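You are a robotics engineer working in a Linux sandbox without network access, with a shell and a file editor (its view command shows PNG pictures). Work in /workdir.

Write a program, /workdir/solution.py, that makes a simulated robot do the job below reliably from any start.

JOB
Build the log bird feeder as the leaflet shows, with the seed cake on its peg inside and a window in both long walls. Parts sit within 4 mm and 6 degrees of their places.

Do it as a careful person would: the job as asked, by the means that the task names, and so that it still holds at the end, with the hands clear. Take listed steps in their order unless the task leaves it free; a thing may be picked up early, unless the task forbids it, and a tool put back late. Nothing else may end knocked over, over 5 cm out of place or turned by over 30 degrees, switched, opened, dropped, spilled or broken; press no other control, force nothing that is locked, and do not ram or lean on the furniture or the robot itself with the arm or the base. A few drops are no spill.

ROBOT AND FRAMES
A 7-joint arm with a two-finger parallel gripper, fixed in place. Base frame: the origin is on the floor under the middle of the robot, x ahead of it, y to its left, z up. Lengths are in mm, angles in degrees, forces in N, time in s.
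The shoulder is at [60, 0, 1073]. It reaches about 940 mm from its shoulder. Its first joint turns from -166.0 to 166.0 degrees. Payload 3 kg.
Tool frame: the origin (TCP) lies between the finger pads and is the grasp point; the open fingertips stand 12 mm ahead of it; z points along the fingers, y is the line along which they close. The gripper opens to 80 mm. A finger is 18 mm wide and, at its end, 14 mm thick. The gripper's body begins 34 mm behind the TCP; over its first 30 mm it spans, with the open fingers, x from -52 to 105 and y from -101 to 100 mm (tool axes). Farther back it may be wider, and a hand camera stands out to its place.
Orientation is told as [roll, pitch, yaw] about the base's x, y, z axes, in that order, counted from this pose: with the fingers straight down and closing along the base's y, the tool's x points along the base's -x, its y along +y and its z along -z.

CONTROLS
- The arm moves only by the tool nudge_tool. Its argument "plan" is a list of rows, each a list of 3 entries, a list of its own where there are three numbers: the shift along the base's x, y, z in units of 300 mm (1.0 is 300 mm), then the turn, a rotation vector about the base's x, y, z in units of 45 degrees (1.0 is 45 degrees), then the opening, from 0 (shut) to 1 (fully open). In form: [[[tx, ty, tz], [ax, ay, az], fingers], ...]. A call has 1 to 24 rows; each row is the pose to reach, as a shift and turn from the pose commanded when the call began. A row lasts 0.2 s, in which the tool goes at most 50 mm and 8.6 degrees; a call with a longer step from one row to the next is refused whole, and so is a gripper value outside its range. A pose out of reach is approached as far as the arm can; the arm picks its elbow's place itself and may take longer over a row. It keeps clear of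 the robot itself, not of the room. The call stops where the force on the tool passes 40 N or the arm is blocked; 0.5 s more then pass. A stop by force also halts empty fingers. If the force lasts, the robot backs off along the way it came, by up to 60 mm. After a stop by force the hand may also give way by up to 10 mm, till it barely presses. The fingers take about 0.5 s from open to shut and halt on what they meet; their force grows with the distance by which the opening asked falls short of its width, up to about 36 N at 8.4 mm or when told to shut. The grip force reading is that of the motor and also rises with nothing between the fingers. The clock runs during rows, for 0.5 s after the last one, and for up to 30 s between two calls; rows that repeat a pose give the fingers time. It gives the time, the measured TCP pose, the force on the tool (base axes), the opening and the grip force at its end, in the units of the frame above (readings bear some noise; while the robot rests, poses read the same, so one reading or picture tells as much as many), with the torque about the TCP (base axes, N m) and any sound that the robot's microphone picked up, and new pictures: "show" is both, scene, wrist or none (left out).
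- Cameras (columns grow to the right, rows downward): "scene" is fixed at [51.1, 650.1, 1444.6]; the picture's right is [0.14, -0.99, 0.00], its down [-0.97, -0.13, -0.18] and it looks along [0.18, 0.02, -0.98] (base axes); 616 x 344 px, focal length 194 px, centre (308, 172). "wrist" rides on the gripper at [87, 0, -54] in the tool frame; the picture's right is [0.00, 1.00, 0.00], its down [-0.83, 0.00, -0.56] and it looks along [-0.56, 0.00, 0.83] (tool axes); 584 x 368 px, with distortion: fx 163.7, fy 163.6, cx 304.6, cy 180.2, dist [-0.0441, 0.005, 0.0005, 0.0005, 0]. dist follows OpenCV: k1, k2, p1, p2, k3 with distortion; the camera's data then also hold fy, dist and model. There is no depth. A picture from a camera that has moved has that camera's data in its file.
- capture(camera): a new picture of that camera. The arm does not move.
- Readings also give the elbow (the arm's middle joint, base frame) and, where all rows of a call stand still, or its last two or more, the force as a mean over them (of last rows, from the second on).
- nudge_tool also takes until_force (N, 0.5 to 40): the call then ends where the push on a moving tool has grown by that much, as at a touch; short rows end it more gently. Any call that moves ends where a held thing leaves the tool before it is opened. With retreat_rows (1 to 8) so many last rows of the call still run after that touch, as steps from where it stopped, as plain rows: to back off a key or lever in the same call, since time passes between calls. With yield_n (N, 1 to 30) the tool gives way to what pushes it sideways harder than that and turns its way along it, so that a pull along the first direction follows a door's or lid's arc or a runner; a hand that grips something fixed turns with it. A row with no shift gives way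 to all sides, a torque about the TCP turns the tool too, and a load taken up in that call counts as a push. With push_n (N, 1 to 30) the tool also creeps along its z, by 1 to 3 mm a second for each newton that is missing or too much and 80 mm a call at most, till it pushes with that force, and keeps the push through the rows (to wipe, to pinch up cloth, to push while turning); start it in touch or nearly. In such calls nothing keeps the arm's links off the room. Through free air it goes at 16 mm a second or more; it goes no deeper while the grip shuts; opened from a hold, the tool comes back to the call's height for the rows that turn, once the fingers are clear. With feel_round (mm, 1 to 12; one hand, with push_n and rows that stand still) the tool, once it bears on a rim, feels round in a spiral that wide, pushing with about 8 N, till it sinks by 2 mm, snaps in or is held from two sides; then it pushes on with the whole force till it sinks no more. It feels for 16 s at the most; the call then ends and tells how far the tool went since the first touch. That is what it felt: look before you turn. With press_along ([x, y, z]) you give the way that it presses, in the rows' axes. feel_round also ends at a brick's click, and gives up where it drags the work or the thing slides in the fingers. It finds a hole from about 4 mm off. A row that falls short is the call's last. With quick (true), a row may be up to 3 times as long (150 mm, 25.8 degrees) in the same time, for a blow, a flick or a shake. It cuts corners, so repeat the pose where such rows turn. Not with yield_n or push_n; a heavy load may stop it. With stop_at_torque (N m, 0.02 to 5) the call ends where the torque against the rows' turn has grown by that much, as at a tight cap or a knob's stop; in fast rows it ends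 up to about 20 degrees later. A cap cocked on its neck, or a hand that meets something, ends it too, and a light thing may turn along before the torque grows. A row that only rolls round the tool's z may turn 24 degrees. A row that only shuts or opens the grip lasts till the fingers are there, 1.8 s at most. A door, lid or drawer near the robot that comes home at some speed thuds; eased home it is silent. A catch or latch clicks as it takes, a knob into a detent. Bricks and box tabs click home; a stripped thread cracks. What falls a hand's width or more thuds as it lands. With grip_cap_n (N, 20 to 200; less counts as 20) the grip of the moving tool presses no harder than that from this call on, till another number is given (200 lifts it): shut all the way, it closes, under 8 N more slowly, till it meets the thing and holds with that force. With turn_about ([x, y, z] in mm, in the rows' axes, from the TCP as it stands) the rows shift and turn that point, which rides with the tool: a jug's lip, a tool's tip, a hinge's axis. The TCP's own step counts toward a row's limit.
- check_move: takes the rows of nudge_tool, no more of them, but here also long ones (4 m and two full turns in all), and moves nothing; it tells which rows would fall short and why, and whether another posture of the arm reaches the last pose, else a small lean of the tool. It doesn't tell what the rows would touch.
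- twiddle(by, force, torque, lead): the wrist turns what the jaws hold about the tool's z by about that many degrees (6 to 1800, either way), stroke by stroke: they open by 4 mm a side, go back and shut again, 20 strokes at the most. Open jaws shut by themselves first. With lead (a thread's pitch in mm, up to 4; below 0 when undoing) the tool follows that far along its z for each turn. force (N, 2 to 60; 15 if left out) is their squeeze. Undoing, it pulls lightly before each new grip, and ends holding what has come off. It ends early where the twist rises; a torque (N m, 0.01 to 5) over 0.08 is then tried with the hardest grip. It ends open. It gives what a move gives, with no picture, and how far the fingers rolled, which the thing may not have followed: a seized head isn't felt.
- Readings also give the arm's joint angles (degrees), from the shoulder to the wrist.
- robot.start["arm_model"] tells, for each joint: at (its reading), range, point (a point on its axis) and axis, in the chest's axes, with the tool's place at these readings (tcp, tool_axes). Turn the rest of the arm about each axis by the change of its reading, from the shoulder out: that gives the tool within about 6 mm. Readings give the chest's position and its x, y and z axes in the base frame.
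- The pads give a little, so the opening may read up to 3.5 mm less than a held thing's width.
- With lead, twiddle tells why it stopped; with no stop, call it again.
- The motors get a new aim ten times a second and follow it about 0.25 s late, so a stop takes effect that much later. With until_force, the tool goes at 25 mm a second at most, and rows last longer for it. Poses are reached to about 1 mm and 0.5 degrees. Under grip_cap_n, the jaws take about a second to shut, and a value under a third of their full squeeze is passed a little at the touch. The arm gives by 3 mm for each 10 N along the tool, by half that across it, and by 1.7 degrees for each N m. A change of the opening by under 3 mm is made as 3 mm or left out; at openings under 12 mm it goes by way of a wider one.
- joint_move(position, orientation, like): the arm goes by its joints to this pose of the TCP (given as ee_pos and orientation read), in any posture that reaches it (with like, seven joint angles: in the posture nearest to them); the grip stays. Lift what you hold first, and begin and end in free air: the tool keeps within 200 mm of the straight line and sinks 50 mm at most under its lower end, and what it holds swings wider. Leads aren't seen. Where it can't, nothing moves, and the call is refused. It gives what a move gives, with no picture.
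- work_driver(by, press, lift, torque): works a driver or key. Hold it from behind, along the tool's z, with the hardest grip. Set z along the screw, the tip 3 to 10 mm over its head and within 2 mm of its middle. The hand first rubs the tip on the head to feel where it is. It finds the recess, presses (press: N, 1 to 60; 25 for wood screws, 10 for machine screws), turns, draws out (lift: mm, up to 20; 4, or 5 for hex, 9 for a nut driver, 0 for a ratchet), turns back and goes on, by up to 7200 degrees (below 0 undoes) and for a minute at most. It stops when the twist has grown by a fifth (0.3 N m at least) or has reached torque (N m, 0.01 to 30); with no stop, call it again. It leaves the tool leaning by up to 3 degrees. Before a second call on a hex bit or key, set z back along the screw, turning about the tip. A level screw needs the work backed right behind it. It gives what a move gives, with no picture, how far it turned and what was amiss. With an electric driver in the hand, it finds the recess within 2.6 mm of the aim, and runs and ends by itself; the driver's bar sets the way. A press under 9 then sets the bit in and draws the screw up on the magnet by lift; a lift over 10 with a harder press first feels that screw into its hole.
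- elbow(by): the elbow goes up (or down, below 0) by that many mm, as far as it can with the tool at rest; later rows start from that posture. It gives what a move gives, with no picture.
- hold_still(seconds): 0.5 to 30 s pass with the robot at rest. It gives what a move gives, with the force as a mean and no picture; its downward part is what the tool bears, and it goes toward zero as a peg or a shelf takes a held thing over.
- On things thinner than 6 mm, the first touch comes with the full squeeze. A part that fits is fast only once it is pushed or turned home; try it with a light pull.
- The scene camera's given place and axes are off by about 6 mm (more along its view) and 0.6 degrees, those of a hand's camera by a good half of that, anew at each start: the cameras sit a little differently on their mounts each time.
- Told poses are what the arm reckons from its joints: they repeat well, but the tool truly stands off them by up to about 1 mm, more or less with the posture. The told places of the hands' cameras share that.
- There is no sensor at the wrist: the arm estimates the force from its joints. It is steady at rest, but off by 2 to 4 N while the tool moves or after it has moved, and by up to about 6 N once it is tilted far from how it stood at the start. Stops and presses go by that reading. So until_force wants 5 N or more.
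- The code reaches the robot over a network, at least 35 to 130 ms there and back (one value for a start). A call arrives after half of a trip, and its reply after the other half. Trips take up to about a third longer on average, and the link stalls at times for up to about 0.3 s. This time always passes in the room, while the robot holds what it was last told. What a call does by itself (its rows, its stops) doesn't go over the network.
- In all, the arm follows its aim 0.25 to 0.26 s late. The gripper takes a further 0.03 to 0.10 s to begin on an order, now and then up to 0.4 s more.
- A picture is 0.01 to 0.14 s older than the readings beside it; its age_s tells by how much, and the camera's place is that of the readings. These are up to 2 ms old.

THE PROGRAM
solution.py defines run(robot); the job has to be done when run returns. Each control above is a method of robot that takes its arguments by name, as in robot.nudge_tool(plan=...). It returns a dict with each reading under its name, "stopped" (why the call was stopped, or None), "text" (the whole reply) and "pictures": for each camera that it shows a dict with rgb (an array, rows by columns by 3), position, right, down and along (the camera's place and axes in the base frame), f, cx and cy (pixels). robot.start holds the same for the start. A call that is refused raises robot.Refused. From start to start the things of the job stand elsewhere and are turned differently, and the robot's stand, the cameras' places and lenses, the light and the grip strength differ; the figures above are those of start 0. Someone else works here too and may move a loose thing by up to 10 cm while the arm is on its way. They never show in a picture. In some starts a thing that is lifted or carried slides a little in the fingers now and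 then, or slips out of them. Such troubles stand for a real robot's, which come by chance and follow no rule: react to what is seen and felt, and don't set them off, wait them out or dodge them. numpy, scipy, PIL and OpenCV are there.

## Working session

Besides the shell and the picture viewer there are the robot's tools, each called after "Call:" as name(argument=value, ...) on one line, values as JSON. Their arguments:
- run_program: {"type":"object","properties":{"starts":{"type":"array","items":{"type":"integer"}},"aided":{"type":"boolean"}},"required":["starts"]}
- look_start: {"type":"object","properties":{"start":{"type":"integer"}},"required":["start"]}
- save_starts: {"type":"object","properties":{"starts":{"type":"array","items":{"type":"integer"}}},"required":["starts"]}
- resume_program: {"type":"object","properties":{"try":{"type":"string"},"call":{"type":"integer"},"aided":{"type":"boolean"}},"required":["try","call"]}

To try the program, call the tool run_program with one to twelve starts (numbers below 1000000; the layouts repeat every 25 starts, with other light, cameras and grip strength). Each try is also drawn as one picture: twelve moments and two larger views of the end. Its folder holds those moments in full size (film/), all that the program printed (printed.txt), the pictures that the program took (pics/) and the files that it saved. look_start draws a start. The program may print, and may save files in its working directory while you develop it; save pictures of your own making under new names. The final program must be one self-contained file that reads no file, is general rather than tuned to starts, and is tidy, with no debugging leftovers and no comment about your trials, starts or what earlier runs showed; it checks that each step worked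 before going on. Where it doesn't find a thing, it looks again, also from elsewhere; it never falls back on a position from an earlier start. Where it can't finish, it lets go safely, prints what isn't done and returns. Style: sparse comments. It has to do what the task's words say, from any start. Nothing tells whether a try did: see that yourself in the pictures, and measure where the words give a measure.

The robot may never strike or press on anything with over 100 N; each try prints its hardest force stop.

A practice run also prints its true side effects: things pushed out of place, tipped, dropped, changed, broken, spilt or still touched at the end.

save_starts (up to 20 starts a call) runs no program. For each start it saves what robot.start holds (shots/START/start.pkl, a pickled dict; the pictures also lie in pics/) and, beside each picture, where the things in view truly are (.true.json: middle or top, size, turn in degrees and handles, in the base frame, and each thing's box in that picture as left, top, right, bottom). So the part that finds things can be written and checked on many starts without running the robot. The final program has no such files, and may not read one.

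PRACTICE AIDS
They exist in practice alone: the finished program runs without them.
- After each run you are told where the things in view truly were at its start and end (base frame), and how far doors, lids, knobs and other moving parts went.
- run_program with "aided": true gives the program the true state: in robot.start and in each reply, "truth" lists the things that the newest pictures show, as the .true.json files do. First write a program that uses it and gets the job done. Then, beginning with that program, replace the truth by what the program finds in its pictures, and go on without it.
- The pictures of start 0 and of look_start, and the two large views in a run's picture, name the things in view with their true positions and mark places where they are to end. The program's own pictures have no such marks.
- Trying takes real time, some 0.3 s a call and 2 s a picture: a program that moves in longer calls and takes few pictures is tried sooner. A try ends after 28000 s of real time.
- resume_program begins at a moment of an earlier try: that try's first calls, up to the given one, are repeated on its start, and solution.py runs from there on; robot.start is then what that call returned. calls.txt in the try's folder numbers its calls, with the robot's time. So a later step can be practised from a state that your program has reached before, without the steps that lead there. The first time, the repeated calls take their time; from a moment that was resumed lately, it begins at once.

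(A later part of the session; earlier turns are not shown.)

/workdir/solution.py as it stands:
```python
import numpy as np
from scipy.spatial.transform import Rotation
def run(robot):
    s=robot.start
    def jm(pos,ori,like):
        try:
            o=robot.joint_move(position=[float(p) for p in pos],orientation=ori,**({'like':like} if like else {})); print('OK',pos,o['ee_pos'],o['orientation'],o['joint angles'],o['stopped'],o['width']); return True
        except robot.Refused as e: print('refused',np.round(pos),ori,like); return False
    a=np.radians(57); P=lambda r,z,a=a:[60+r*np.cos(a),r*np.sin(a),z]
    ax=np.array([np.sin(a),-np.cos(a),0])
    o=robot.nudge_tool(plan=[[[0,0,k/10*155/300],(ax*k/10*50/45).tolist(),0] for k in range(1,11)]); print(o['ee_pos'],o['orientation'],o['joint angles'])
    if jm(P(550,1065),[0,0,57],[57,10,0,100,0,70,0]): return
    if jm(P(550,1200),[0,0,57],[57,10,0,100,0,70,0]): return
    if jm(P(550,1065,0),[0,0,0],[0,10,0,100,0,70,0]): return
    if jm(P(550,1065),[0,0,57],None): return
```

```bash
cd /workdir && cat mk.sh && wc -l src/*.py && cat dev.txt && ls && cat src/a_shapes.py
```

```text
#!/bin/bash
cd /workdir; if [ "$1" = final ]; then cat src/[a-y]_*.py > solution.py; else cat src/[a-y]_*.py w/dev.py > solution.py; fi; python3 -m py_compile solution.py && wc -l solution.py
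  232 src/a_shapes.py
  584 src/b_vision.py
  299 src/c_plan.py
  111 src/d_arm.py
  531 src/e_build.py
 1757 total

__pycache__
bak
dev.txt
mk.sh
pics
resume.txt
runs
shots
solution.py
src
start0
w
"""Builds the log bird feeder in the leaflet's order, guided by the hand camera. Units: mm, degrees, N."""
import contextlib
import copy
import functools
import itertools
from collections import Counter, namedtuple

import cv2
import numpy as np
from numpy.linalg import inv
from scipy.optimize import least_squares
from scipy.spatial.transform import Rotation

X, Y, Z = np.eye(3)


# ---------------------------------------------------------------- poses

def shift(x=0.0, y=0.0, z=0.0):
    pose = np.eye(4)
    pose[:3, 3] = x, y, z
    return pose


def turn(axis, angle=1.0):
    pose = np.eye(4)
    pose[:3, :3] = Rotation.from_rotvec(np.asarray(axis, float) * angle, degrees=True).as_matrix()
    return pose


def apply(pose, points):
    return np.asarray(points, float) @ pose[:3, :3].T + pose[:3, 3]


def gap(start, goal):
    """Shift and rotation vector from one pose to another, in base axes."""
    rotvec = Rotation.from_matrix(goal[:3, :3] @ start[:3, :3].T).as_rotvec(degrees=True)
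    return goal[:3, 3] - start[:3, 3], rotvec


def moved(pose, step, rotvec=(0, 0, 0)):
    out = pose.copy()
    out[:3, :3] = turn(rotvec)[:3, :3] @ pose[:3, :3]
    out[:3, 3] += step
    return out


def norm(v):
    return np.linalg.norm(v, axis=-1)


def wrap(angle, period=360):
    return (angle + period / 2) % period - period / 2


def heading(v):
    return np.degrees(np.arctan2(v[1], v[0]))


def corner(a, b, opposite):
    """The angle between two sides of a triangle."""
    return np.degrees(np.arccos(np.clip((a * a + b * b - opposite ** 2) / (2 * a * b), -1, 1)))


# ---------------------------------------------------------------- solids, as lists of bounding planes

def plane(normal, point):
    normal = np.array(normal, float) / norm(normal)
    return [*normal, normal @ point]


def box(xs, ys, zs):
    return [side for axis, span in zip((X, Y, Z), (xs, ys, zs))
            for side in ([*-axis, -min(span)], [*axis, max(span)])]


def cone(x, y, zs, radius, top=None, sides=18, squash=1.0):
    lean, scale = 0 if top is None else (radius - top) / (zs[1] - zs[0]), np.array([1, squash, 1])
    ring = [np.array([np.cos(a), np.sin(a), 0]) for a in np.arange(sides) * 2 * np.pi / sides]
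    return [[0, 0, -1, -zs[0]], [0, 0, 1, zs[1]]] + [plane(d / scale + lean * Z, d * scale * radius + (x, y, zs[0])) for d in ring]


def log_solids(length, notch, window=0, y=0.0, z=12.0, sides=(1, -1)):
    """An octagonal log with its axis at (y, z); `window` is the side that is cut out, 1 for the top."""
    half, ys = length / 2, (y - 9, y + 9)
    bevels = [plane((0, a, b), (0, y + 4.5 * a, z + 12 * b)) for a in (1, -1) for b in (1, -1)]
    ramp = lambda d: [plane((-d * 13.4, 0, 7.2 * window), (d * 27, 0, z - 1.4 * window))]
    core = (z - 6 * window, z - 1.4 * window) if window else (z - 6 if -1 in sides else z - 1, z + 6)
    solids = [box((-half, half), ys, core)]
    for s in sides:
        zs = (z + 6 * s, z + 12 * s)
        solids += [box((d * (notch + 9.5), d * half), ys, zs) + bevels for d in (1, -1)]
        if s == window:
            solids += [box((0, d * (notch - 9.5)), ys, zs) + bevels + ramp(d) for d in (1, -1)]
            solids += [box((0, d * half), ys, (z - 1.4 * s, z + 6 * s)) + ramp(d) for d in (1, -1)]
        else:
            solids.append(box((9.5 - notch, notch - 9.5), ys, zs) + bevels)
    return solids


def feet(half, notch, width, depth):
    spans = ((-half, -notch - 9.8), (9.8 - notch, notch - 9.8), (notch + 9.8, half))
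    return [box(xs, (-width, width), (0, depth)) for xs in spans]


class Shape:
    """A union of coloured convex solids, with sample points on its edges and faces."""

    def __init__(self, *groups, rings=(), spacing=3.0):
        self.solids = [np.array(s, float) for _, solids in groups for s in solids]
        hues = [hue for hue, solids in groups for _ in solids]
        edges, faces, corners, skin = [], [], [], []
        for planes, hue in zip(self.solids, hues):
            ends = []
            for i, j, a, b in self.segments(planes):
                ends += [a, b]
                count = max(1, round(norm(b - a) / spacing))
                along = (b - a) / norm(b - a)
                points = a + np.outer((np.arange(count) + 0.5) / count, b - a)
                edges += [(p, along, planes[i, :3], planes[j, :3]) for p in points[self.creased(points, planes[i, :3], along)]]
            corners += ends
            faces += [(p, side[:3], hue) for side in planes for p in self.face_points(planes, side, np.array(ends), 7, 14)]
            skin += [self.face_points(planes, side, np.array(ends), spacing, 200) for side in planes]
        for centre, radius in rings:
            for a in np.arange(12) * np.pi / 6:
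                out = np.array([np.cos(a), np.sin(a), 0])
                edges.append((centre + radius * out, np.cross(Z, out), Z, -out))
        self.points, self.along, self.left, self.right = (np.array(column) for column in zip(*edges))
        self.rounded = (self.left * self.right).sum(1) > 0.92
        self.spots, self.normals, self.hues = (np.array(column) for column in zip(*faces))
        self.corners = np.unique(np.round(corners, 2), axis=0)
        self.skin = np.vstack(skin + [self.points, self.corners]).astype(np.float32)
        self.low, self.high = self.corners.min(0), self.corners.max(0)
        self.middle = (self.low + self.high) / 2
        self.radius = norm(self.corners - self.middle).max()

    @staticmethod
    def segments(planes):
        for i, j in itertools.combinations(range(len(planes)), 2):
            along = np.cross(planes[i, :3], planes[j, :3])
            if norm(along) < 1e-6:
                continue
            along /= norm(along)
            point = np.linalg.solve([planes[i, :3], planes[j, :3], along], [planes[i, 3], planes[j, 3], 0])
            room, rate = planes[:, 3] - planes[:, :3] @ point, planes[:, :3] @ along
            if (room[abs(rate) < 1e-9] < -1e-6).any():
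                continue
            first, last = (room[rate < -1e-9] / rate[rate < -1e-9]).max(), (room[rate > 1e-9] / rate[rate > 1e-9]).min()
            if last - first > 0.4:
                yield i, j, point + first * along, point + last * along

    def creased(self, points, normal, along):
        angles = (np.arange(48) + 0.5) * np.pi / 24
        circle = np.outer(np.cos(angles), normal) + np.outer(np.sin(angles), np.cross(along, normal))
        filled = (self.distance(points[:, None] + 0.15 * circle) < 1e-6).mean(1)
        return (abs(filled - 0.5) > 0.03) & (filled < 0.97)

    def face_points(self, planes, side, corners, spacing, most):
        corners = corners[abs(corners @ side[:3] - side[3]) < 1e-4]
        if len(corners) < 3:
            return np.zeros((0, 3))
        u = np.cross(side[:3], Y if abs(side[0]) > 0.9 else X)
        axes = np.array([u, np.cross(side[:3], u)]) / norm(u)
        flat = corners @ axes.T
        ticks = [a + (b - a) * (np.arange(n) + 0.5) / n
                 for a, b in zip(flat.min(0), flat.max(0)) for n in [int(np.clip((b - a) / spacing, 1, most))]]
        points = np.array(list(itertools.product(*ticks))) @ axes + side[:3] * side[3]
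        points = points[(points @ planes[:, :3].T < planes[:, 3] + 1e-4).all(1)]
        return points[self.distance(points + 0.3 * side[:3]) > 0]

    def distance(self, points):
        """A lower bound of the distance to the shape; below zero inside it."""
        return np.min([(points @ planes[:, :3].T - planes[:, 3]).max(-1) for planes in self.solids], axis=0)

    def hides(self, points, eye):
        hidden = np.zeros(len(points), bool)
        rays = eye - points
        rays[abs(rays) < 1e-9] = 1e-9
        a, b = (self.low - points) / rays, (self.high - points) / rays
        near = np.nonzero(np.maximum(np.minimum(a, b).max(1), 0) <= np.maximum(a, b).min(1) + 1e-6)[0]
        points, rays = points[near], rays[near] / norm(rays[near])[:, None]
        for planes in self.solids if len(near) else ():
            rate = rays @ planes[:, :3].T
            reach = (planes[:, 3] - 0.03 - points @ planes[:, :3].T) / np.where(abs(rate) < 1e-9, 1e-9, rate)
            enter, leave = np.where(rate < -1e-9, reach, -1e9).max(1), np.where(rate > -1e-9, reach, 1e9).min(1)
            hidden[near] |= (enter < leave) & (leave > 0.4)
        return hidden


# ---------------------------------------------------------------- the kit

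PALE, BOARD, RUST, DARK, SEED, RED, GREEN, MAT, PAPER = range(9)
SLOPE = 24.0


def gable_solids():
    solids = feet(82.8, 58, 9, 6)
    for d in (1, -1):
        roof = [plane((d * np.tan(np.radians(SLOPE)), 0, 1), (d * 82.8, 0, 15.6))]
        solids += [box((0, d * 82.8), (-9, 9), (6, 35.6)) + roof, box((d * 7.6, d * 82.8), (-9, 9), (35.6, 60)) + roof]
    return solids


def roof_solids():
    spans = ((-81.8, -48.35), (-39.65, 39.65), (48.35, 81.8))
    return ([box(xs, (-52.8, -20.4), (0, 6.5)) for xs in [(-81.8, 81.8)]] + [box(xs, (-20.4, -8.8), (0, 6.5)) for xs in spans]
            + [box((-81.8, 81.8), (-8.8, 52.8), (0, 6.5))])


# Each part has x along its length and its origin under its middle; the floor's is under the cake's peg.
SHAPES = {
    "floor": Shape((BOARD, [box((-90, 90), (-105, 75), (0, 14.9))]),
                   (RUST, [s for y in (44, -44) for s in log_solids(166, 58, y=y, z=16, sides=(1,))]),
                   (PALE, [cone(0, 0, (14.9, 34.5), 3.9)] + [cone(x, -88, (14.9, 26.7), 2.9) for x in (40, -40)])),
    "cake": Shape((SEED, [cone(0, 0, (0, 23.5), 24.8, sides=30)]), rings=[(z * Z, 5.3) for z in (0, 23.5)]),
    "pinched cake": Shape((SEED, [cone(0, 0, (0.3, 23.5), 24.8, sides=30, squash=0.955)]), rings=[(z * Z, 5.1) for z in (0, 23.5)]),
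    "short log": Shape((PALE, log_solids(138, 44))),
    "notch-up log": Shape((RUST, log_solids(166, 58, window=1))),
    "notch-down log": Shape((RUST, log_solids(166, 58, window=-1))),
    "perch": Shape((GREEN, [s for x in (40, -40) for s in (cone(x, 0, (0, 31.8), 7.9), cone(x, 0, (31.8, 34.9), 7.9, 4.9))]
                    + [box((-40, 40), (-4.8, 4.8), (18.6, 28.6))])),
    "gable": Shape((RUST, gable_solids()), (PALE, [cone(x, 0, (30, 47.6), 3) for x in (45, -45)])),
    "ridge": Shape((RED, feet(85.5, 44, 6.8, 7.6) + [box((-85.5, 85.5), (-6.8, 6.8), (7.6, 39.6))])),
    "roof half": Shape((DARK, roof_solids()), (PALE, [box((-81.3, 81.3), (11.3, 22.6), (6.5, 19.4))])),
    "leaflet": Shape((PAPER, [box((-210, 210), (0, 300), (5, 265))
                              + [plane((0, d * 3 ** 0.5, 1), (0, 150, 264.8)) for d in (1, -1)]]), spacing=4),
}


def piece(kind):
    """The two kinds of window log are one piece, either way up."""
    return "window log" if kind.startswith("notch") else kind
```

```bash
cd /workdir && cat src/c_plan.py
```

```text
# ---------------------------------------------------------------- the leaflet's steps

def roof_slot(side, raised=0):
    """A roof half on its pegs; with its eave raised by some degrees it rests on its upper edge."""
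    return turn(Z, side) @ shift(45 + raised / 8, 0, 113.6 + 0.73 * raised) @ turn(Z, -90) @ turn(X, raised - SLOPE) @ shift(0, 14.6, -3.25)


def across(height):
    return [shift(x, 0, height) @ turn(Z, 90) for x in (58, -58)]


def lengthwise(height):
    return [shift(0, y, height) for y in (44, -44)]


# Each step has a kind, its places on the floor and the step that it rests on.
STEPS = [("cake", [shift(0, 0, 15)], None), ("short log", across(16.2), None), ("notch-up log", lengthwise(28.5), 1),
         ("short log", across(40.7), 2), ("notch-down log", lengthwise(53), 3), ("short log", across(65.2), 4),
         ("perch", [shift(0, -88, 15)], None), ("gable", lengthwise(77.5), 5), ("ridge", [shift(0, 0, 106) @ turn(Z, 90)], 7),
         ("roof half", [roof_slot(0), roof_slot(180)], 7)]

# How wide each kind is in the fingers, how far from its middle it rests, and how deep it is lowered into its seat.
Build = namedtuple("Build", "width span depth")
BUILD = {"cake": Build(49.6, 0, 20), "short log": Build(18, 44, 6), "notch-up log": Build(18, 58, 6), "notch-down log": Build(18, 58, 6),
         "perch": Build(9.6, 40, 12), "gable": Build(18, 58, 6), "ridge": Build(13.6, 44, 21), "roof half": Build(11.3, 44, 22)}
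Rest = namedtuple("Rest", "regrasps pose release")
STOCK = Counter(piece(kind) for kind, slots, _ in STEPS for _ in slots)

# The peg or post by which a part is turned up from its side: where and at what angle it is pinched, and its width.
PIVOTS = {"gable": ((46.5, 7, 54.6), 70, 6), "perch": ((40, 10, 10.2), 65, 15.8)}


@functools.cache
def rests(kind):
    """The ways that a part can lie: the regrasps to get it upright, its pose, and a pose from which it settles into that."""
    ways = [(0, 0, 0, 0)]
    if piece(kind) in ("short log", "window log", "ridge"):
        rolls = (90, -90, 180) if kind == "ridge" else (90, -90, 180, 45, -45, 135, -135)
        ways += [(1, 0, 90, 0), (1, 0, -90, 0)] + [(2, roll, 0, 0) for roll in rolls]
    elif kind in PIVOTS:
        ways += [(0, 0, 0, 15), (0, 0, 0, -15), (1, 90, 0, 0), (1, -90, 0, 0)]
    return [Rest(regrasps, resting(kind, roll, pitch), resting(kind, roll + lean, pitch)) for regrasps, roll, pitch, lean in ways]


def best_rest(kind, tool, opening):
    """The way nearest to upright in which the part can be put down from this hold; long parts are stood on end on the way."""
    for rest in rests(kind):
        if (rest.release @ tool)[2, 2] < -UPRIGHT:
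            lowest = apply(rest.release @ tool, hand_points(opening))[:, 2].min()
            if lowest > -3:
                return rest._replace(release=moved(rest.release, max(1 - lowest, 0) * Z))
    return Rest(3, None, None)


def variants(kind):
    """The ways to bring a part into its slot, as poses in the slot's frame with their costs."""
    if kind == "roof half":
        return [(inv(roof_slot(0)) @ roof_slot(0, raised), raised / 2) for raised in (0, 6, 12)]
    return [(turn(Z, angle), 0) for angle in range(0, 360, 15 if kind == "cake" else 180)]


# ---------------------------------------------------------------- planning

SHOULDER = np.array([60, 0, 1073])
UPPER_ARM, FOREARM = 326.6, 392.8
DOWN = turn(Y, 180)
FINGER = Shape((0, finger_solids(0)[:2])).skin
BODY = Shape((0, [box((-32, 32), (-102, 102), (-100, -34)) + [plane((d * 12, 0, 10), (d * 22, 0, -34)) for d in (1, -1)],
                  box((-53, 0), (-40, 40), (-100, -46)), box((0, 80), (-16, 16), (-100, -46)),
                  box((68, 116), (-18, 18), (-95, -42))]), spacing=6).skin
WRIST = Shape((0, [cone(0, 0, (-260, -100), 60, sides=8)]), spacing=30).skin
SET_ASIDE = 15.0
UPRIGHT = 0.55  # the least downward share of the fingers' direction
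Grasp = namedtuple("Grasp", "cost part tool roll width opening", defaults=[None] * 4)


@functools.lru_cache(64)
def hand_points(opening):
    finger = FINGER + opening / 2 * Y
    return np.vstack([BODY[BODY[:, 2] > -90], WRIST, finger, finger * (1, -1, 1)]).astype(np.float32)


def twist(poses):
    """The hand's yaw against the line from the shoulder, in the range that the wrist turns through."""
    return wrap(heading(-poses[..., :2, 0].T) - heading((poses[..., :3, 3] - SHOULDER).T) - 45) + 45


def strain(poses):
    """How awkward each tool pose is for the arm; infinite where it is out of reach."""
    axis = poses[:, :3, 2]
    back = SHOULDER - (poses[:, :3, 3] - 207 * axis)
    along, outward = (back * axis).sum(1), -back[:, :2] / norm(back[:, :2])[:, None]
    stretch, wrung = np.hypot(along, norm(back - along[:, None] * axis) - 88), abs(twist(poses) - 45)
    forearm = 77.8 - np.degrees(np.arctan2(back[:, 2], norm(back[:, :2]) - 88)) - corner(FOREARM, stretch, UPPER_ARM)
    folded = np.degrees(np.arctan2((axis[:, :2] * outward).sum(1), -axis[:, 2])) - forearm
    cost = np.maximum(abs(stretch - 460) - 220, 0) / 10 + np.maximum(wrung - 100, 0) / 25 + np.maximum(folded, 0) / 4
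    return np.where((stretch > 190) & (stretch < 710) & (wrung < 157) & (axis[:, 2] < -UPRIGHT), cost, np.inf)


class Relief:
    """The heights of everything on the table around a spot."""

    def __init__(self, clouds, table, centre, extent=300, cell=1.0):
        self.low, self.cell, self.widened = np.float32(centre[:2] - extent), cell, {}
        self.heights = np.full((int(2 * extent / cell),) * 2, table, np.float32)
        points = np.vstack(clouds)
        points = points[(abs(points[:, :2] - centre[:2]) < extent - cell).all(1)]
        np.maximum.at(self.heights, self.index(points), np.float32(points[:, 2]))

    def index(self, points):
        cells = np.clip((points[..., :2] - self.low) / self.cell, 0, len(self.heights) - 1).astype(np.int32)
        return cells[..., 0], cells[..., 1]

    def room(self, poses, points, margin):
        """How far the points, carried by each pose, stay above the things widened by the margin."""
        if margin not in self.widened:
            x, y = np.meshgrid(*[np.arange(-(margin // self.cell), margin // self.cell + 1) * self.cell] * 2)
            self.widened[margin] = cv2.dilate(self.heights, np.uint8(np.hypot(x, y) <= margin))
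        poses = np.float32(poses)
        world = np.float32(points) @ poses[:, :3, :3].transpose(0, 2, 1) + poses[:, None, :3, 3]
        return (world[..., 2] - self.widened[margin][self.index(world)]).min(1)

    def crowding(self, poses, opening, least=1.5):
        """A cost for how near the hand comes to things; infinite where it would touch."""
        cost, points = strain(poses), hand_points(opening)
        for margin, price in ((least, np.inf), (3, 3), (6, 1)):
            open_ = np.nonzero(np.isfinite(cost))[0]
            cost[open_[self.room(poses[open_], points, margin) < margin - 0.1]] += price
        return cost


def pinches(kind, rest):
    """Tool poses from above, across the part as it lies, with their costs and the part's width there."""
    shape, pad = SHAPES[kind], np.array(list(itertools.product(np.linspace(-7.5, 7.5, 6), [0], np.linspace(-4.5, 10.5, 6))))
    top, steps = apply(rest, shape.corners)[:, 2].max(), (shape.high[0] - 5) // 9
    for pitch in (0, 10, -10, 20, -20, 30, -30, 45, -45):
        lowest = 12 * np.cos(np.radians(pitch)) + 9 * np.sin(np.radians(abs(pitch))) + 1.6
        for x, z in [(0, 17)] if kind == "cake" else itertools.product(np.arange(-steps, steps + 1) * 9, np.arange(lowest, top + 9, 3)):
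            pose = inv(rest) @ shift(x, 0, z) @ turn(Y, pitch) @ DOWN
            skin = apply(inv(pose), shape.skin)
            between = skin[(abs(skin[:, 0]) < 9) & (abs(skin[:, 2] - 3) < 9), 1]
            if len(between) and np.ptp(between) < 60:
                pose, width = pose @ shift(y=(between.min() + between.max()) / 2), round(np.ptp(between), 1)
                touching = (shape.distance(apply(pose, [pad + side * (width / 2 - 1) * Y for side in (1, -1)])) < 0).mean()
                if touching > 0.24:
                    cost = 4 * (1 - touching) + 25 * max(0.38 - touching, 0) + (x / 35) ** 2 + (pitch / 14) ** 2
                    spins = [spin for spin, _ in variants(kind)] if kind == "cake" else [pose @ turn(Z, flip) @ inv(pose) for flip in (0, 180)]
                    yield from ((cost, spin @ pose, width) for spin in spins)
    if kind in PIVOTS and abs(rest[2, 1]) > 0.9:
        ((x, y, z), angle, width), side = PIVOTS[kind], np.sign(rest[2, 1])
        yield from ((5, shift(d * x, side * y, z) @ turn(Z, 90 * side) @ turn(Y, angle) @ DOWN, width) for d in (1, -1))


@functools.cache
def grips(kind):
    """Costs, tool poses in the part's frame, rolls against its faces, widths, openings, and the put-downs before it can be built in."""
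    options = []
    for rest in [way.pose for way in rests(kind) if way.pose[2, 0] ** 2 < 0.5 and np.allclose(way.pose, way.release)]:
        itself = Relief([apply(rest, SHAPES[kind].skin)], 0, np.zeros(3), 250)
        for cost, pose, width in pinches(kind, rest):
            steady = pose[2, 2] < -0.93 and abs(pose[0, 3]) <= 0.66 * BUILD[kind].span + 0.1 and abs(width - BUILD[kind].width) < 1
            detours = 0 if steady else 1 + best_rest(kind, pose, round(width + 4)).regrasps
            cost += max(10 - itself.room(rest @ pose[None], BODY, 2)[0], 0) / 2
            for roll in (0, 8, -8, 15, -15, 22, -22) if rest[2, 2] > 0.9 else [0]:
                tool, opening = pose @ turn(X, roll), round(width + 6 + 0.6 * abs(roll))
                if detours < 4 and itself.room(rest @ tool[None], hand_points(opening), 0)[0] > 0.3:
                    options.append((cost + abs(roll) / 2, tool, roll, width, opening, max(detours, abs(roll) > 15)))
    return [np.array(column) for column in zip(*sorted(options, key=lambda o: o[0] + SET_ASIDE * o[5] ** 2))]


class Scene:
    """What is known of the table: the house so far (its floor first), the loose parts and what else is in the way."""

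    def __init__(self, table, floor, fixtures, ground):
        self.table, self.house, self.fixtures, self.ground = table, [floor], fixtures, ground
        self.loose, self.failed = [], []

    @property
    def floor(self):
        return self.house[0]

    def relief(self, parts, centre, **size):
        return Relief([p.skin for p in parts + self.fixtures] + [self.ground.clutter], self.table, centre, **size)

    def others(self, part):
        return [p for p in self.house + self.loose if p is not part]

    def planned(self, first, last):
        return [Part(kind, self.floor.pose @ slot) for kind, slots, _ in STEPS[first:last] for slot in slots]

    def open_slots(self, step):
        return [slot for slot in STEPS[step][1] if not any(p.step == step and norm(p.slot[:3, 3] - slot[:3, 3]) < 1 for p in self.house)]

    def doubt(self, poses):
        """A cost for tool poses like those that the hand has failed at."""
        return sum(6.0 * (norm(poses[:, :3, 3] - pose[:3, 3]) < 20) * ((poses[:, :3, :3] * pose[:3, :3]).sum((1, 2)) > 2.992)
                   for pose in self.failed)

    def seat_costs(self, site, kind, slots, tools):
        """The cost of building with each grasp, by slot and variant."""
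        cost = lambda poses: site.crowding(poses, BUILD[kind].width + 3, 1) + self.doubt(poses)
        return np.array([[price + cost(self.floor.pose @ slot @ variant @ tools) for variant, price in variants(kind)] for slot in slots])

    def grasp(self, part, obstacles, slots=()):
        """The best grasp of the part; it costs dearly if the part has to be put down on its way into a slot."""
        costs, poses, rolls, widths, openings, detours = grips(part.kind)
        around, itself = self.relief(obstacles, part.middle), Relief([part.skin], self.table, part.middle, 200)
        site = self.relief(obstacles, self.floor.middle) if slots else None
        costs = costs + SET_ASIDE * detours ** 2 + 1e3 * np.isinf(strain(part.pose @ poses)) + self.doubt(part.pose @ poses)
        order = np.argsort(costs, kind="stable")
        best = Grasp(np.inf, part)
        for chunk in np.array_split(order, len(order) // 60 + 1):
            if costs[chunk[0]] >= min(best.cost, 1e3):
                break
            for opening, roll in set(zip(openings[chunk], rolls[chunk])):
                chosen = chunk[(openings[chunk] == opening) & (rolls[chunk] == roll)]
                chosen = chosen[itself.room(part.pose @ poses[chosen], hand_points(opening), 0) > 0]
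                total = costs[chosen] + around.crowding(part.pose @ poses[chosen], opening)
                if site:
                    fit_for = np.nonzero((detours[chosen] == 0) & (total < best.cost))[0]
                    holds = poses[chosen[fit_for]] @ turn(X, -roll)
                    total[fit_for] += self.seat_costs(site, part.kind, slots, holds).min((0, 1)).clip(max=SET_ASIDE)
                if len(total) and total.min() < best.cost:
                    best = Grasp(total.min(), part, poses[chosen[total.argmin()]], roll, widths[chosen[total.argmin()]], opening)
        for wider in (8, 8) if best.tool is not None else ():
            if min(relief.room(part.pose @ best.tool[None], hand_points(best.opening + wider), 3)[0] for relief in (around, itself)) > 1:
                best = best._replace(opening=best.opening + wider)
        return best

    def seat_for(self, part, held, slots):
        """The slot and the variant that suit this hold; None if there is no such."""
        tool = inv(held)
        if abs(tool[0, 3]) > 0.66 * BUILD[part.kind].span + 8 or tool[2, 2] > -0.88 or abs(tool[2, 1]) > 0.1:
            return None
        costs = self.seat_costs(self.relief(self.others(part), self.floor.middle), part.kind, slots, tool[None])[..., 0]
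        slot, variant = np.unravel_index(costs.argmin(), costs.shape)
        return (slots[slot], variants(part.kind)[variant][0]) if costs.min() < SET_ASIDE else None

    def next_grasp(self, part, slots=(), avoid=()):
        """A grasp of the part or, if it is hemmed in, of a loose part that has to go first."""
        direct = self.grasp(part, self.others(part), slots)
        if direct.tool is not None or len(avoid) > 1:
            return direct
        neighbours = [p for p in part.near(self.loose) if p not in avoid]
        groups = [[p] for p in neighbours] + [list(pair) for pair in itertools.combinations(neighbours, 2)]
        if np.isfinite(self.grasp(part, self.house).cost):
            for group in sorted(groups, key=lambda g: sum(norm(p.middle - part.middle) for p in g))[:12]:
                if np.isfinite(self.grasp(part, [p for p in self.others(part) if p not in group]).cost):
                    first = self.next_grasp(group[0], (), avoid + (part,))
                    if first.tool is not None:
                        return first._replace(cost=first.cost + 2 * SET_ASIDE)
        return direct

    def endangered(self, step, spared):
        """A loose part that the hand could hardly get at once this step is built."""
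        coming = self.planned(step, step + 1)
        for part in self.floor.near(self.loose, 60):
            if part is not spared:
                later = [p for p in part.near(self.loose) if turn_of(p.kind, step) >= turn_of(part.kind, step) and p is not spared]
                if self.grasp(part, self.house + coming + later).cost > self.grasp(part, self.house + later).cost + 8:
                    return part
        return None

    def free_spot(self, part, held, opening, step):
        """A Rest on the bare mat, as upright as the hold allows, where the part can be picked up well when its turn comes."""
        centre, rest = self.floor.middle, best_rest(part.kind, inv(held), opening)
        if rest.pose is None:
            return None
        now = self.relief(self.others(part), centre, extent=800, cell=4.0)
        later = self.relief(self.others(part) + self.planned(step, turn_of(part.kind, step, last=True) + 1), centre, extent=800, cell=4.0)
        points = self.ground.mosaic.points[::2, ::2][self.ground.mat[::2, ::2]]
        points = points[abs(norm(points[:, :2] - SHOULDER[:2]) - 560) < 200]
        places = np.tile([turn(Z, yaw) for yaw in range(0, 360, 15)], (len(points), 1, 1))
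        places[:, :3, 3] = np.repeat(points, 24, axis=0)
        tool, hand = rest.release @ inv(held), part.pose @ inv(held)
        costs = norm(places[:, :2, 3] - part.pose[:2, 3]) / 60 + abs(twist(places @ tool) - twist(hand)) / 90
        costs += strain(places @ tool) + self.doubt(places @ tool) + np.maximum(300 - norm(places[:, :2, 3] - centre[:2]), 0) / 30
        outline = apply(rest.pose, part.shape.skin[::len(part.shape.skin) // 60]) * (1, 1, 0) + Z
        _, tools, _, _, openings, detours = grips(part.kind)
        tools = rest.pose @ tools
        usual = np.nonzero((detours <= rest.regrasps) & (tools[:, 2, 2] < -UPRIGHT))[0]
        itself = Relief([apply(rest.pose, part.shape.skin)], 0, np.zeros(3), 250)
        usual = list(itertools.islice((k for k in usual if itself.room(tools[None, k], hand_points(openings[k]), 0)[0] > 0.3), 4))
        for margin in (32, 24, 12):
            for chunk in np.array_split(places[np.argsort(costs)[:np.isfinite(costs).sum()]], 200):
                chunk = chunk[self.ground.holds(outline @ chunk[:, :3, :3].transpose(0, 2, 1) + chunk[:, None, :3, 3])]
                chunk = chunk[later.room(chunk, outline, margin) > 0]
                chunk = chunk[now.room(chunk @ tool, hand_points(opening + 4), 8) > 0]
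                easy = [(strain(chunk @ tools[k]) < 2) & (later.room(chunk @ tools[k], hand_points(openings[k] + 4), 12) > 0) for k in usual]
                for place in chunk[np.any(easy, axis=0)]:
                    return rest._replace(pose=place @ rest.pose, release=place @ rest.release)
        return None


def turn_of(kind, step, last=False):
    """The next step, or the last, that takes a part of this kind."""
    return ([k for k in range(step, len(STEPS)) if STEPS[k][0] == kind] or [step])[-last]
```

```bash
cd /workdir && cat src/d_arm.py
```

```text
# ---------------------------------------------------------------- the arm

OVERVIEW = SHOULDER[2] - 8


def polar(pose):
    roll, pitch, _ = Rotation.from_matrix((pose @ DOWN)[:3, :3]).as_euler("xyz", degrees=True)
    offset = pose[:3, 3] - SHOULDER
    return np.array([norm(offset[:2]), heading(offset), pose[2, 3], twist(pose), pitch, roll])


def from_polar(radius, azimuth, height, yaw=0, pitch=0, roll=0):
    return (shift(*SHOULDER[:2], height) @ turn(Z, azimuth) @ shift(radius)
            @ turn(Z, yaw) @ turn(Y, pitch) @ turn(X, roll) @ DOWN)


def arc(start, goal, pull=0):
    """Poses a row apart on a way round the shoulder, pulled towards it in the middle; a tilted hand is set upright to swing round."""
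    a, b = polar(start), polar(goal)
    swung = abs(b[3] - a[3]) > 40 and max(norm(a[4:]), norm(b[4:])) > 25

    def pose(t):
        radius, azimuth, height, yaw, pitch, roll = a + (b - a) * t
        if swung:
            yaw = np.interp(t, (0.15, 0.85), (a[3], b[3]))
            pitch, roll = a[4:] * max(1 - 4 * t, 0) + b[4:] * max(4 * t - 3, 0)
        return from_polar(max(radius - pull * np.sin(np.pi * t), min(a[0], b[0], 360)), azimuth, height, yaw, pitch, roll)

    def poses(count):
        return np.array([pose(t) for t in np.linspace(0, 1, count + 1)])

    return poses(int(10.5 * max(rows_between(*pair) for pair in itertools.pairwise(poses(10)))) + 1)


def rows_between(start, goal, pace=45):
    step, rotvec = gap(start, goal)
    return max(norm(step) / pace, norm(rotvec) / 8)


def upright_posture(pose):
    """Roughly the joint angles that reach the pose with the elbow on top."""
    radius, azimuth, height, yaw = polar(pose)[:4]
    wrist = np.array([radius - 88, height + 207 - SHOULDER[2]])
    lean, bend = 75.4 - heading(wrist) - corner(UPPER_ARM, norm(wrist), FOREARM), 206.8 - corner(UPPER_ARM, FOREARM, norm(wrist))
    return [float(a) for a in (azimuth, lean, 0, bend, 0, 180 - lean - bend, -yaw)]


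class Arm:
    """Keeps track of the commanded pose; poses are those that the hand camera's place implies."""

    def __init__(self, robot):
        self.robot, self.mount, self.offset, self.opening = robot, np.eye(4), np.zeros(3), 80.0
        self.read(robot.start)
        self.aim = self.pose.copy()

    def read(self, reply):
        roll, pitch, yaw = reply["orientation"]
        self.pose = shift(*self.offset + reply["ee_pos"]) @ turn(Z, yaw) @ turn(Y, pitch) @ turn(X, roll) @ DOWN
        self.width, self.squeeze = reply["width"], reply["finger_force"]
        self.stopped, self.joints = reply["stopped"], reply["joint angles"]

    def run(self, poses, **options):
        """One call through these poses; False if it was stopped or fell short."""
        plan = [[(step / 300).tolist(), (rotvec / 45).tolist(), self.opening / 80]
                for step, rotvec in (gap(self.aim, pose) for pose in poses)]
        self.read(self.robot.nudge_tool(plan=plan, **options))
        line, swing = gap(self.aim, poses[-1])
        miss, tilt = gap(poses[-1], self.pose)
        arrived = not self.stopped and norm(miss) < 5 and norm(tilt) < 3
        if self.stopped and "until_force" in options and norm(line) > 0.5:
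            share = np.clip(1 + miss @ line / (line @ line), 0, 1)
            self.aim = moved(self.aim, share * line, share * swing)
        else:
            self.aim = poses[-1] if arrived else self.pose.copy()
        return arrived

    def move(self, *goals, pace=45.0, **options):
        poses = []
        for start, goal in zip((self.aim,) + goals, goals):
            step, rotvec = gap(start, goal)
            count = int(rows_between(start, goal, pace)) + 1
            poses += [moved(start, step * k / count, rotvec * k / count) for k in range(1, count + 1)]
        return all(self.run(poses[k:k + 24], **options) for k in range(0, len(poses), 24))

    def rise(self, height, **options):
        return self.move(moved(self.aim, height * Z), **options)

    def straighten(self):
        """Brings the elbow back on top, high over the table; a wrist that has flipped over is first bent outward."""
        radius, azimuth, _, yaw = polar(self.aim)[:4]
        flipped = abs(self.joints[4]) > 100 and self.joints[5] < 0
        self.move(moved(self.aim, (OVERVIEW - self.aim[2, 3]) * Z, -50 * flipped * turn(Z, azimuth)[:3, 1]))
        goal = from_polar(np.clip(radius, 400, 750), azimuth, OVERVIEW, np.clip(yaw, -90, 180))
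        angles = Rotation.from_matrix((goal @ DOWN)[:3, :3]).as_euler("xyz", degrees=True)
        with contextlib.suppress(self.robot.Refused):
            self.read(self.robot.joint_move(position=(goal[:3, 3] - self.offset).tolist(), orientation=angles.tolist(),
                                            like=upright_posture(goal)))
            self.aim = self.pose.copy()

    def grip(self, opening):
        self.opening = min(opening, 80.0)
        if not self.run([self.aim] * 3):
            self.run([self.aim] * 2)

    def look(self):
        view = View(self.robot.capture(camera="wrist")["pictures"]["wrist"], self.pose, self.width, self.mount)
        change = view.tool[:3, 3] - self.pose[:3, 3]
        self.offset, self.aim, self.pose = self.offset + change, moved(self.aim, change), view.tool
        return view
```

```bash
cd /workdir && sed -n 1,280p src/e_build.py
```

```text
# ---------------------------------------------------------------- the job

FAMILIES = [["roof half"], ["cake"], ["ridge"], ["perch"], ["notch-up log", "notch-down log", "gable"], ["short log"]]
LOW, HIGH = np.array([-500, -700]), np.array([1100, 1100])
SOFT_GRIP = (56, 50.2, 47.0)  # openings that ease the fingers onto the cake, to about 2 N


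class Stuck(Exception):
    pass


def upright(kinds):
    return [(kind, 0) for kind in kinds]


def any_way(kinds):
    """The kinds with the rolls that look different."""
    rolls = {"short log": (0, 45, 90), "notch-up log": (0, 45, 90), "notch-down log": (0, 45), "gable": (0, 60, 90),
             "ridge": (0, 60, 90, 180), "perch": (0, 60, 90)}
    return [(kind, roll) for kind in kinds for roll in rolls.get(kind, [0])]


class Builder:
    def __init__(self, robot):
        self.arm = Arm(robot)
        self.scene = self.mat = None
        self.carried = self.held = self.hold = self.origin = None

    # ---- getting about

    def route(self, goal):
        """A way over everything, as low as it can be, to a pose in free air."""
        arm, points = self.arm, hand_points(max(self.arm.opening, self.arm.width))[::2]
        if self.carried:
            points = np.vstack([points, apply(self.held, self.carried.shape.skin[::4])])
        relief = self.scene.relief(self.scene.others(self.carried), (arm.aim[:3, 3] + goal[:3, 3]) / 2, extent=800, cell=4.0)
        options = []
        for pull in (0, 40, 100, 200):
            path = arc(arm.aim, goal, pull)
            clear = (path[:, 2, 3] - relief.room(path, points, 20)).max() + 14
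            path[:, 2, 3] = np.linspace(max(arm.aim[2, 3], clear), max(goal[2, 3], clear), len(path))
            options.append((clear + pull / 4 + 100 * np.isinf(strain(path)).sum(), path))
        path = min(options, key=lambda option: option[0])[1]
        lift = [path[0]] * 2 if path[0, 2, 3] > arm.aim[2, 3] + 1 else []
        drop = [path[-1], goal] if path[-1, 2, 3] > goal[2, 3] + 1 else []
        return *lift, *path[1:], *drop

    def travel(self, goal):
        arm = self.arm
        if arm.move(*self.route(goal)):
            return True
        if arm.stopped:
            return False
        arm.straighten()
        return arm.move(*self.route(goal))

    def look_at(self, point, height, yaw=0, pitch=0):
        """A picture from about this height over the point, from further back or up where there is no room."""
        offset = point - SHOULDER
        relief = self.scene.relief(self.scene.others(self.carried), point, extent=500, cell=4.0)
        for back in range(0, 400, 20):
            pose = from_polar(max(norm(offset[:2]) - back, 360), heading(offset), self.scene.table, yaw, pitch) @ shift(-40, 0, -height)
            pose[2, 3] += max(20 - relief.room(pose[None], hand_points(80), 20)[0], 0)
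            if strain(pose[None])[0] < 4:
                break
        self.arm.opening = self.arm.opening if self.carried else 80.0
        self.travel(pose)
        return self.arm.look()

    def swing(self, radius, azimuth):
        arm = self.arm
        for _ in range(2):
            if arm.move(*arc(moved(arm.aim, (OVERVIEW - arm.aim[2, 3]) * Z), from_polar(radius, azimuth, OVERVIEW))):
                return
            arm.straighten()
        raise Stuck("the arm could not look round")

    def sweep(self, radius, azimuths):
        views, now = [], polar(self.arm.aim)[1]
        for azimuth in sorted(azimuths, reverse=abs(now - max(azimuths)) < abs(now - min(azimuths))):
            self.swing(radius, azimuth)
            views.append(self.arm.look())
        return views

    # ---- finding things

    def find_floor(self):
        """Looks over the table from above; returns the pictures."""
        views = []
        for radius, azimuths in ((400, range(-30, 91, 24)), (560, range(-75, 102, 22))):
            views += self.sweep(radius, azimuths)
            locate_camera(views)
            table, self.mat = find_table(views, LOW, HIGH)
            for floor in detect(upright(["floor"]), 1, views, LOW, HIGH, table, self.mat, least=0.15):
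                facing = heading(floor.middle - SHOULDER)
                self.swing(400, facing + 9)
                self.arm.straighten()
                views += self.sweep(620, np.linspace(facing - 45, min(facing + 63, 104), 7))
                fixtures = find_leaflet(views, LOW, HIGH, table, self.mat, facing)
                self.scene = Scene(table, floor, fixtures, Ground(views, LOW, HIGH, table, self.mat, [floor] + fixtures))
                return views
        raise Stuck("the feeder's floor was not found")

    def measure_floor(self, far):
        """Fits the floor, the table's height and the camera's mount to close pictures, and returns these."""
        scene, guess = self.scene, self.arm.mount.copy()
        for rise, least in ((0, 0.6), (-6, 0.56), (6, 0.52), (-3, 0.48), (3, 0.44)):
            centre, table, self.arm.mount[:] = scene.floor.middle, scene.table + rise, guess
            close = [self.look_at(centre, *how) for how in ((190, 0, 0), (130, -80, 0), (150, 0, -22), (120, 0, 18), (130, 100, 0))]
            for floor in detect(upright(["floor"]), 1, close[:1], centre[:2] - 250, centre[:2] + 250, table, self.mat, least=0.05):
                views = close + nearest_views(far, floor.middle, 3)
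                table = calibrate([floor], views, table, (10, 10, 8, 6, 5, 4), 200)
                table = calibrate([floor], views, table, (5, 4, 3, 2, 2, 1.5, 1.5))
                scene.floor.pose = floor.pose
                if evidence([floor], close, [], self.mat) > least:
                    scene.table = table
                    return close
        raise Stuck("the feeder's floor could not be measured")

    def survey(self):
        views = self.find_floor()
        scene, close = self.scene, self.measure_floor(views)
        scene.fixtures = find_leaflet(views, LOW, HIGH, scene.table, self.mat, heading(scene.floor.middle - SHOULDER))
        views += close
        for kinds in FAMILIES:
            scene.loose += detect(upright(kinds), self.lacking(kinds) + 1, views, LOW, HIGH, scene.table, self.mat, scene.others(None), 0.2)
        for part in sorted(scene.loose, key=lambda p: heading(p.middle - SHOULDER)):
            if not any(norm(v.eye - part.middle) < 270 for v in nearest_views(views, part.middle, 1)):
                views.append(self.look_at(part.middle, 150))
        found = [identify(part, upright(kinds), views, scene.others(part), scene.table, self.mat)
                 for kinds in FAMILIES for part in scene.loose if part.kind in kinds]
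        scene.loose = []
        self.adopt([part for part in found if part.score > FOUND])
        scene.table = calibrate(scene.others(None), views, scene.table, (2, 1.5, 1.5, 1.2))
        scene.ground = Ground(views, LOW, HIGH, scene.table, self.mat, scene.others(None) + scene.fixtures)
        if any(map(self.lacking, FAMILIES)):
            self.search(scene.floor.middle)

    def lacking(self, kinds):
        """How many parts of these kinds are not accounted for."""
        pieces = set(map(piece, kinds))
        return sum(STOCK[name] for name in pieces) - sum(piece(p.kind) in pieces for p in self.scene.others(None))

    def adopt(self, parts):
        for part in distinct(parts, self.scene.others(None)):
            if self.lacking([part.kind]):
                self.scene.loose.append(part)
                self.scene.ground.explain(part)

    def spot_missing(self, views, around, spread, least, lifts=(0,)):
        scene = self.scene
        low, high = np.maximum(around[:2] - spread, LOW), np.minimum(around[:2] + spread, HIGH)
        return [part for kinds in FAMILIES if self.lacking(kinds) for part in
                detect(any_way(kinds), self.lacking(kinds), views, low, high, scene.table, self.mat, scene.others(None), least, lifts)]

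    def examine(self, around, heights, lifts=(0,)):
        """Looks at a place from several sides, till what is missing has been found there."""
        views = []
        for height, (yaw, pitch) in zip(heights, ((0, 0), (80, 0), (0, -22), (-60, 12))):
            views.append(self.look_at(around, height, yaw, pitch))
            if self.scene.floor in self.review(views[-1], 280):
                self.find_house()
            if len(views) in (1, len(heights)):
                more = len(views) > 1
                self.adopt(self.spot_missing(views, around, 260, FOUND + 0.1 if more else SURE, lifts if more else (0,)))
            if not any(map(self.lacking, FAMILIES)):
                return True
        return False

    def search(self, around):
        """Looks for the parts that are not where they were thought to be: near a place first, then all over the table."""
        around, lifts = np.append(around[:2], self.scene.table), (0, 25, 60, 95)
        if self.examine(around, (210, 200, 190, 220), lifts):
            return
        facing = heading(self.scene.floor.middle - SHOULDER)
        views = self.sweep(560, np.linspace(facing - 50, min(facing + 70, 100), 7))
        for part in self.spot_missing(views, around, 2000, 0.15, lifts[:2]):
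            if self.lacking([part.kind]) and self.examine(part.middle, (150, 150, 170), lifts):
                return

    def still_there(self, part, view):
        """Refits a loose part to the picture; False if it isn't there."""
        trial = settle(copy.copy(part), [view], self.scene.others(part), self.mat)
        if trial.score > FOUND:
            part.pose, part.score = trial.pose, trial.score
        return trial.score > FOUND

    def review(self, view, radius):
        """Returns the things that should show well in this picture and don't; the loose ones among them are forgotten."""
        scene, gone = self.scene, []

        def shows(part, others):
            spots, distance = part.skin[::40], norm(part.middle - view.eye)
            return distance < min(radius, 2 * (view.eye[2] - scene.table)) and len(view.sees(spots, part.near(others))) > 0.7 * len(spots)

        for part in scene.loose:
            if part is not self.carried and shows(part, scene.others(part)):
                colours = colour_share([part], [view], scene.others(part), self.mat)
                if colours * edge_share([part], [view], scene.others(part)) < FOUND and not self.still_there(part, view) and colours < 0.55:
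                    gone.append(part)
        scene.loose = [p for p in scene.loose if p not in gone]
        if shows(scene.floor, scene.loose) and evidence(scene.house, [view], scene.loose, self.mat) < HOUSE and not self.track_house(view):
            gone.append(scene.floor)
        return gone

    def refit_house(self, moves, views):
        """Fits the house to the pictures, starting from each of the moves; False if it isn't there."""
        scene = self.scene
        score, house = fit_house(scene.house, [shift(z=scene.table - scene.floor.pose[2, 3]) @ m for m in moves], views, scene.loose, self.mat)
        if HOUSE / 2 < score < 0.35 or len(moves) > 1:
            nudges = [shift(d) for d in (0, 3, -3)] + [shift(y=d) for d in (3, -3)] + [turn(Z, d) for d in (3, -3)]
            score, house = fit_house(house, [house[0].pose @ n @ inv(house[0].pose) for n in nudges], views, scene.loose, self.mat)
        for part, fitted in zip(scene.house, house) if score > HOUSE else ():
            part.pose = fitted.pose
        return score > HOUSE

    def track_house(self, view):
        return self.refit_house([np.eye(4)], [view])

    def find_house(self):
        scene, centre = self.scene, self.scene.floor.middle
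        for height in (250, 290, 210):
            views = [self.look_at(centre, height, yaw) for yaw in (0, 80)]
            if self.refit_house([move for view in views for move in house_moves(scene.house, view, scene.loose, self.mat, 2)], views):
                return scene.ground.explain(scene.floor)
        raise Stuck("the feeder is no longer where it stood, and was not found again")

    def track_held(self, view):
        """Refits the carried part, which may have slid or been pressed square in the fingers."""
        part, tool, trials = self.carried, view.tool, []
        others, centre = part.near(self.scene.others(part)), apply(self.held, self.hold.tool[:3, 3])
        kind, slack = ("pinched cake", (0.3, 1, 1, 1, 1, 0.01)) if part.kind == "cake" else (part.kind, (4, 1, 4, 1, 4, 1))
        for dx, dz, pitch in itertools.product((0, 7, -7), (0, 6), (0, 9, -9)) if part.kind != "cake" else [(0, 0, 0)]:
            trial = Part(kind, tool @ shift(*centre + (dx, 0, dz)) @ turn(Y, pitch) @ shift(*-centre) @ self.held)
            fit([trial], [view], others, (10, 7, 4, 3, 2, 1.5), slack, tool[:3, :3])
            trial.score = evidence([trial], [view], others, self.mat)
            trials.append(trial)
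            if trial.score > FOUND + 0.15:
                break
        best = max(trials, key=lambda p: p.score + 0.08 * (p is trials[0]))
        part.pose, part.score, self.held = best.pose, best.score, inv(tool) @ best.pose

    def slot_pose(self, step, slot, view):
        """Where the slot is, going by the parts that it rests on."""
        scene = self.scene
        supports = [p for p in scene.house if p.step is not None and p.step == STEPS[step][2]]
        if not supports:
            return scene.floor.pose @ slot
        for part in supports:
            fit([part], [view], scene.others(part), (2, 1.5, 1.2), (0.15, 0.15, 0.02, 1e-3, 0.02, 0.1), part.pose[:3, :3])
        nominal = np.array([apply(p.slot, X * apply(inv(p.slot), slot[:3, 3])[0]) for p in supports])
        actual = np.array([apply(p.pose @ inv(p.slot), point) for p, point in zip(supports, nominal)])
        yaw = heading(actual[1] - actual[0]) - heading(nominal[1] - nominal[0])
        return shift(*actual.mean(0)) @ turn(Z, yaw) @ shift(*-nominal.mean(0)) @ slot

    # ---- handling

    def pick(self, grasp):
        """Takes the part up; False if it has to be planned anew."""
        arm, scene, part = self.arm, self.scene, grasp.part
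        arm.opening, planned = grasp.opening, part.pose @ grasp.tool
        if not self.travel(moved(planned, 55 * Z)):
            return self.back_off(planned, part.middle)
        view = arm.look()
        if not self.still_there(part, view):
            scene.loose.remove(part)
        gone = self.review(view, 230) if part in scene.loose else [part]
        if gone:
            self.search(gone[0].middle)
            return False
        goal = part.pose @ grasp.tool
        if rows_between(planned, goal, 12) > 0.5:
            return False
        if not (arm.move(moved(goal, 40 * Z)) and arm.move(goal, pace=5, until_force=10)):
            return self.back_off(planned, part.middle)
        for opening in SOFT_GRIP if part.kind == "cake" else [0]:
            arm.grip(opening)
        if not self.gripped(grasp, 0.3 * abs(polar(goal)[5]) + 3 * part.propped):
```

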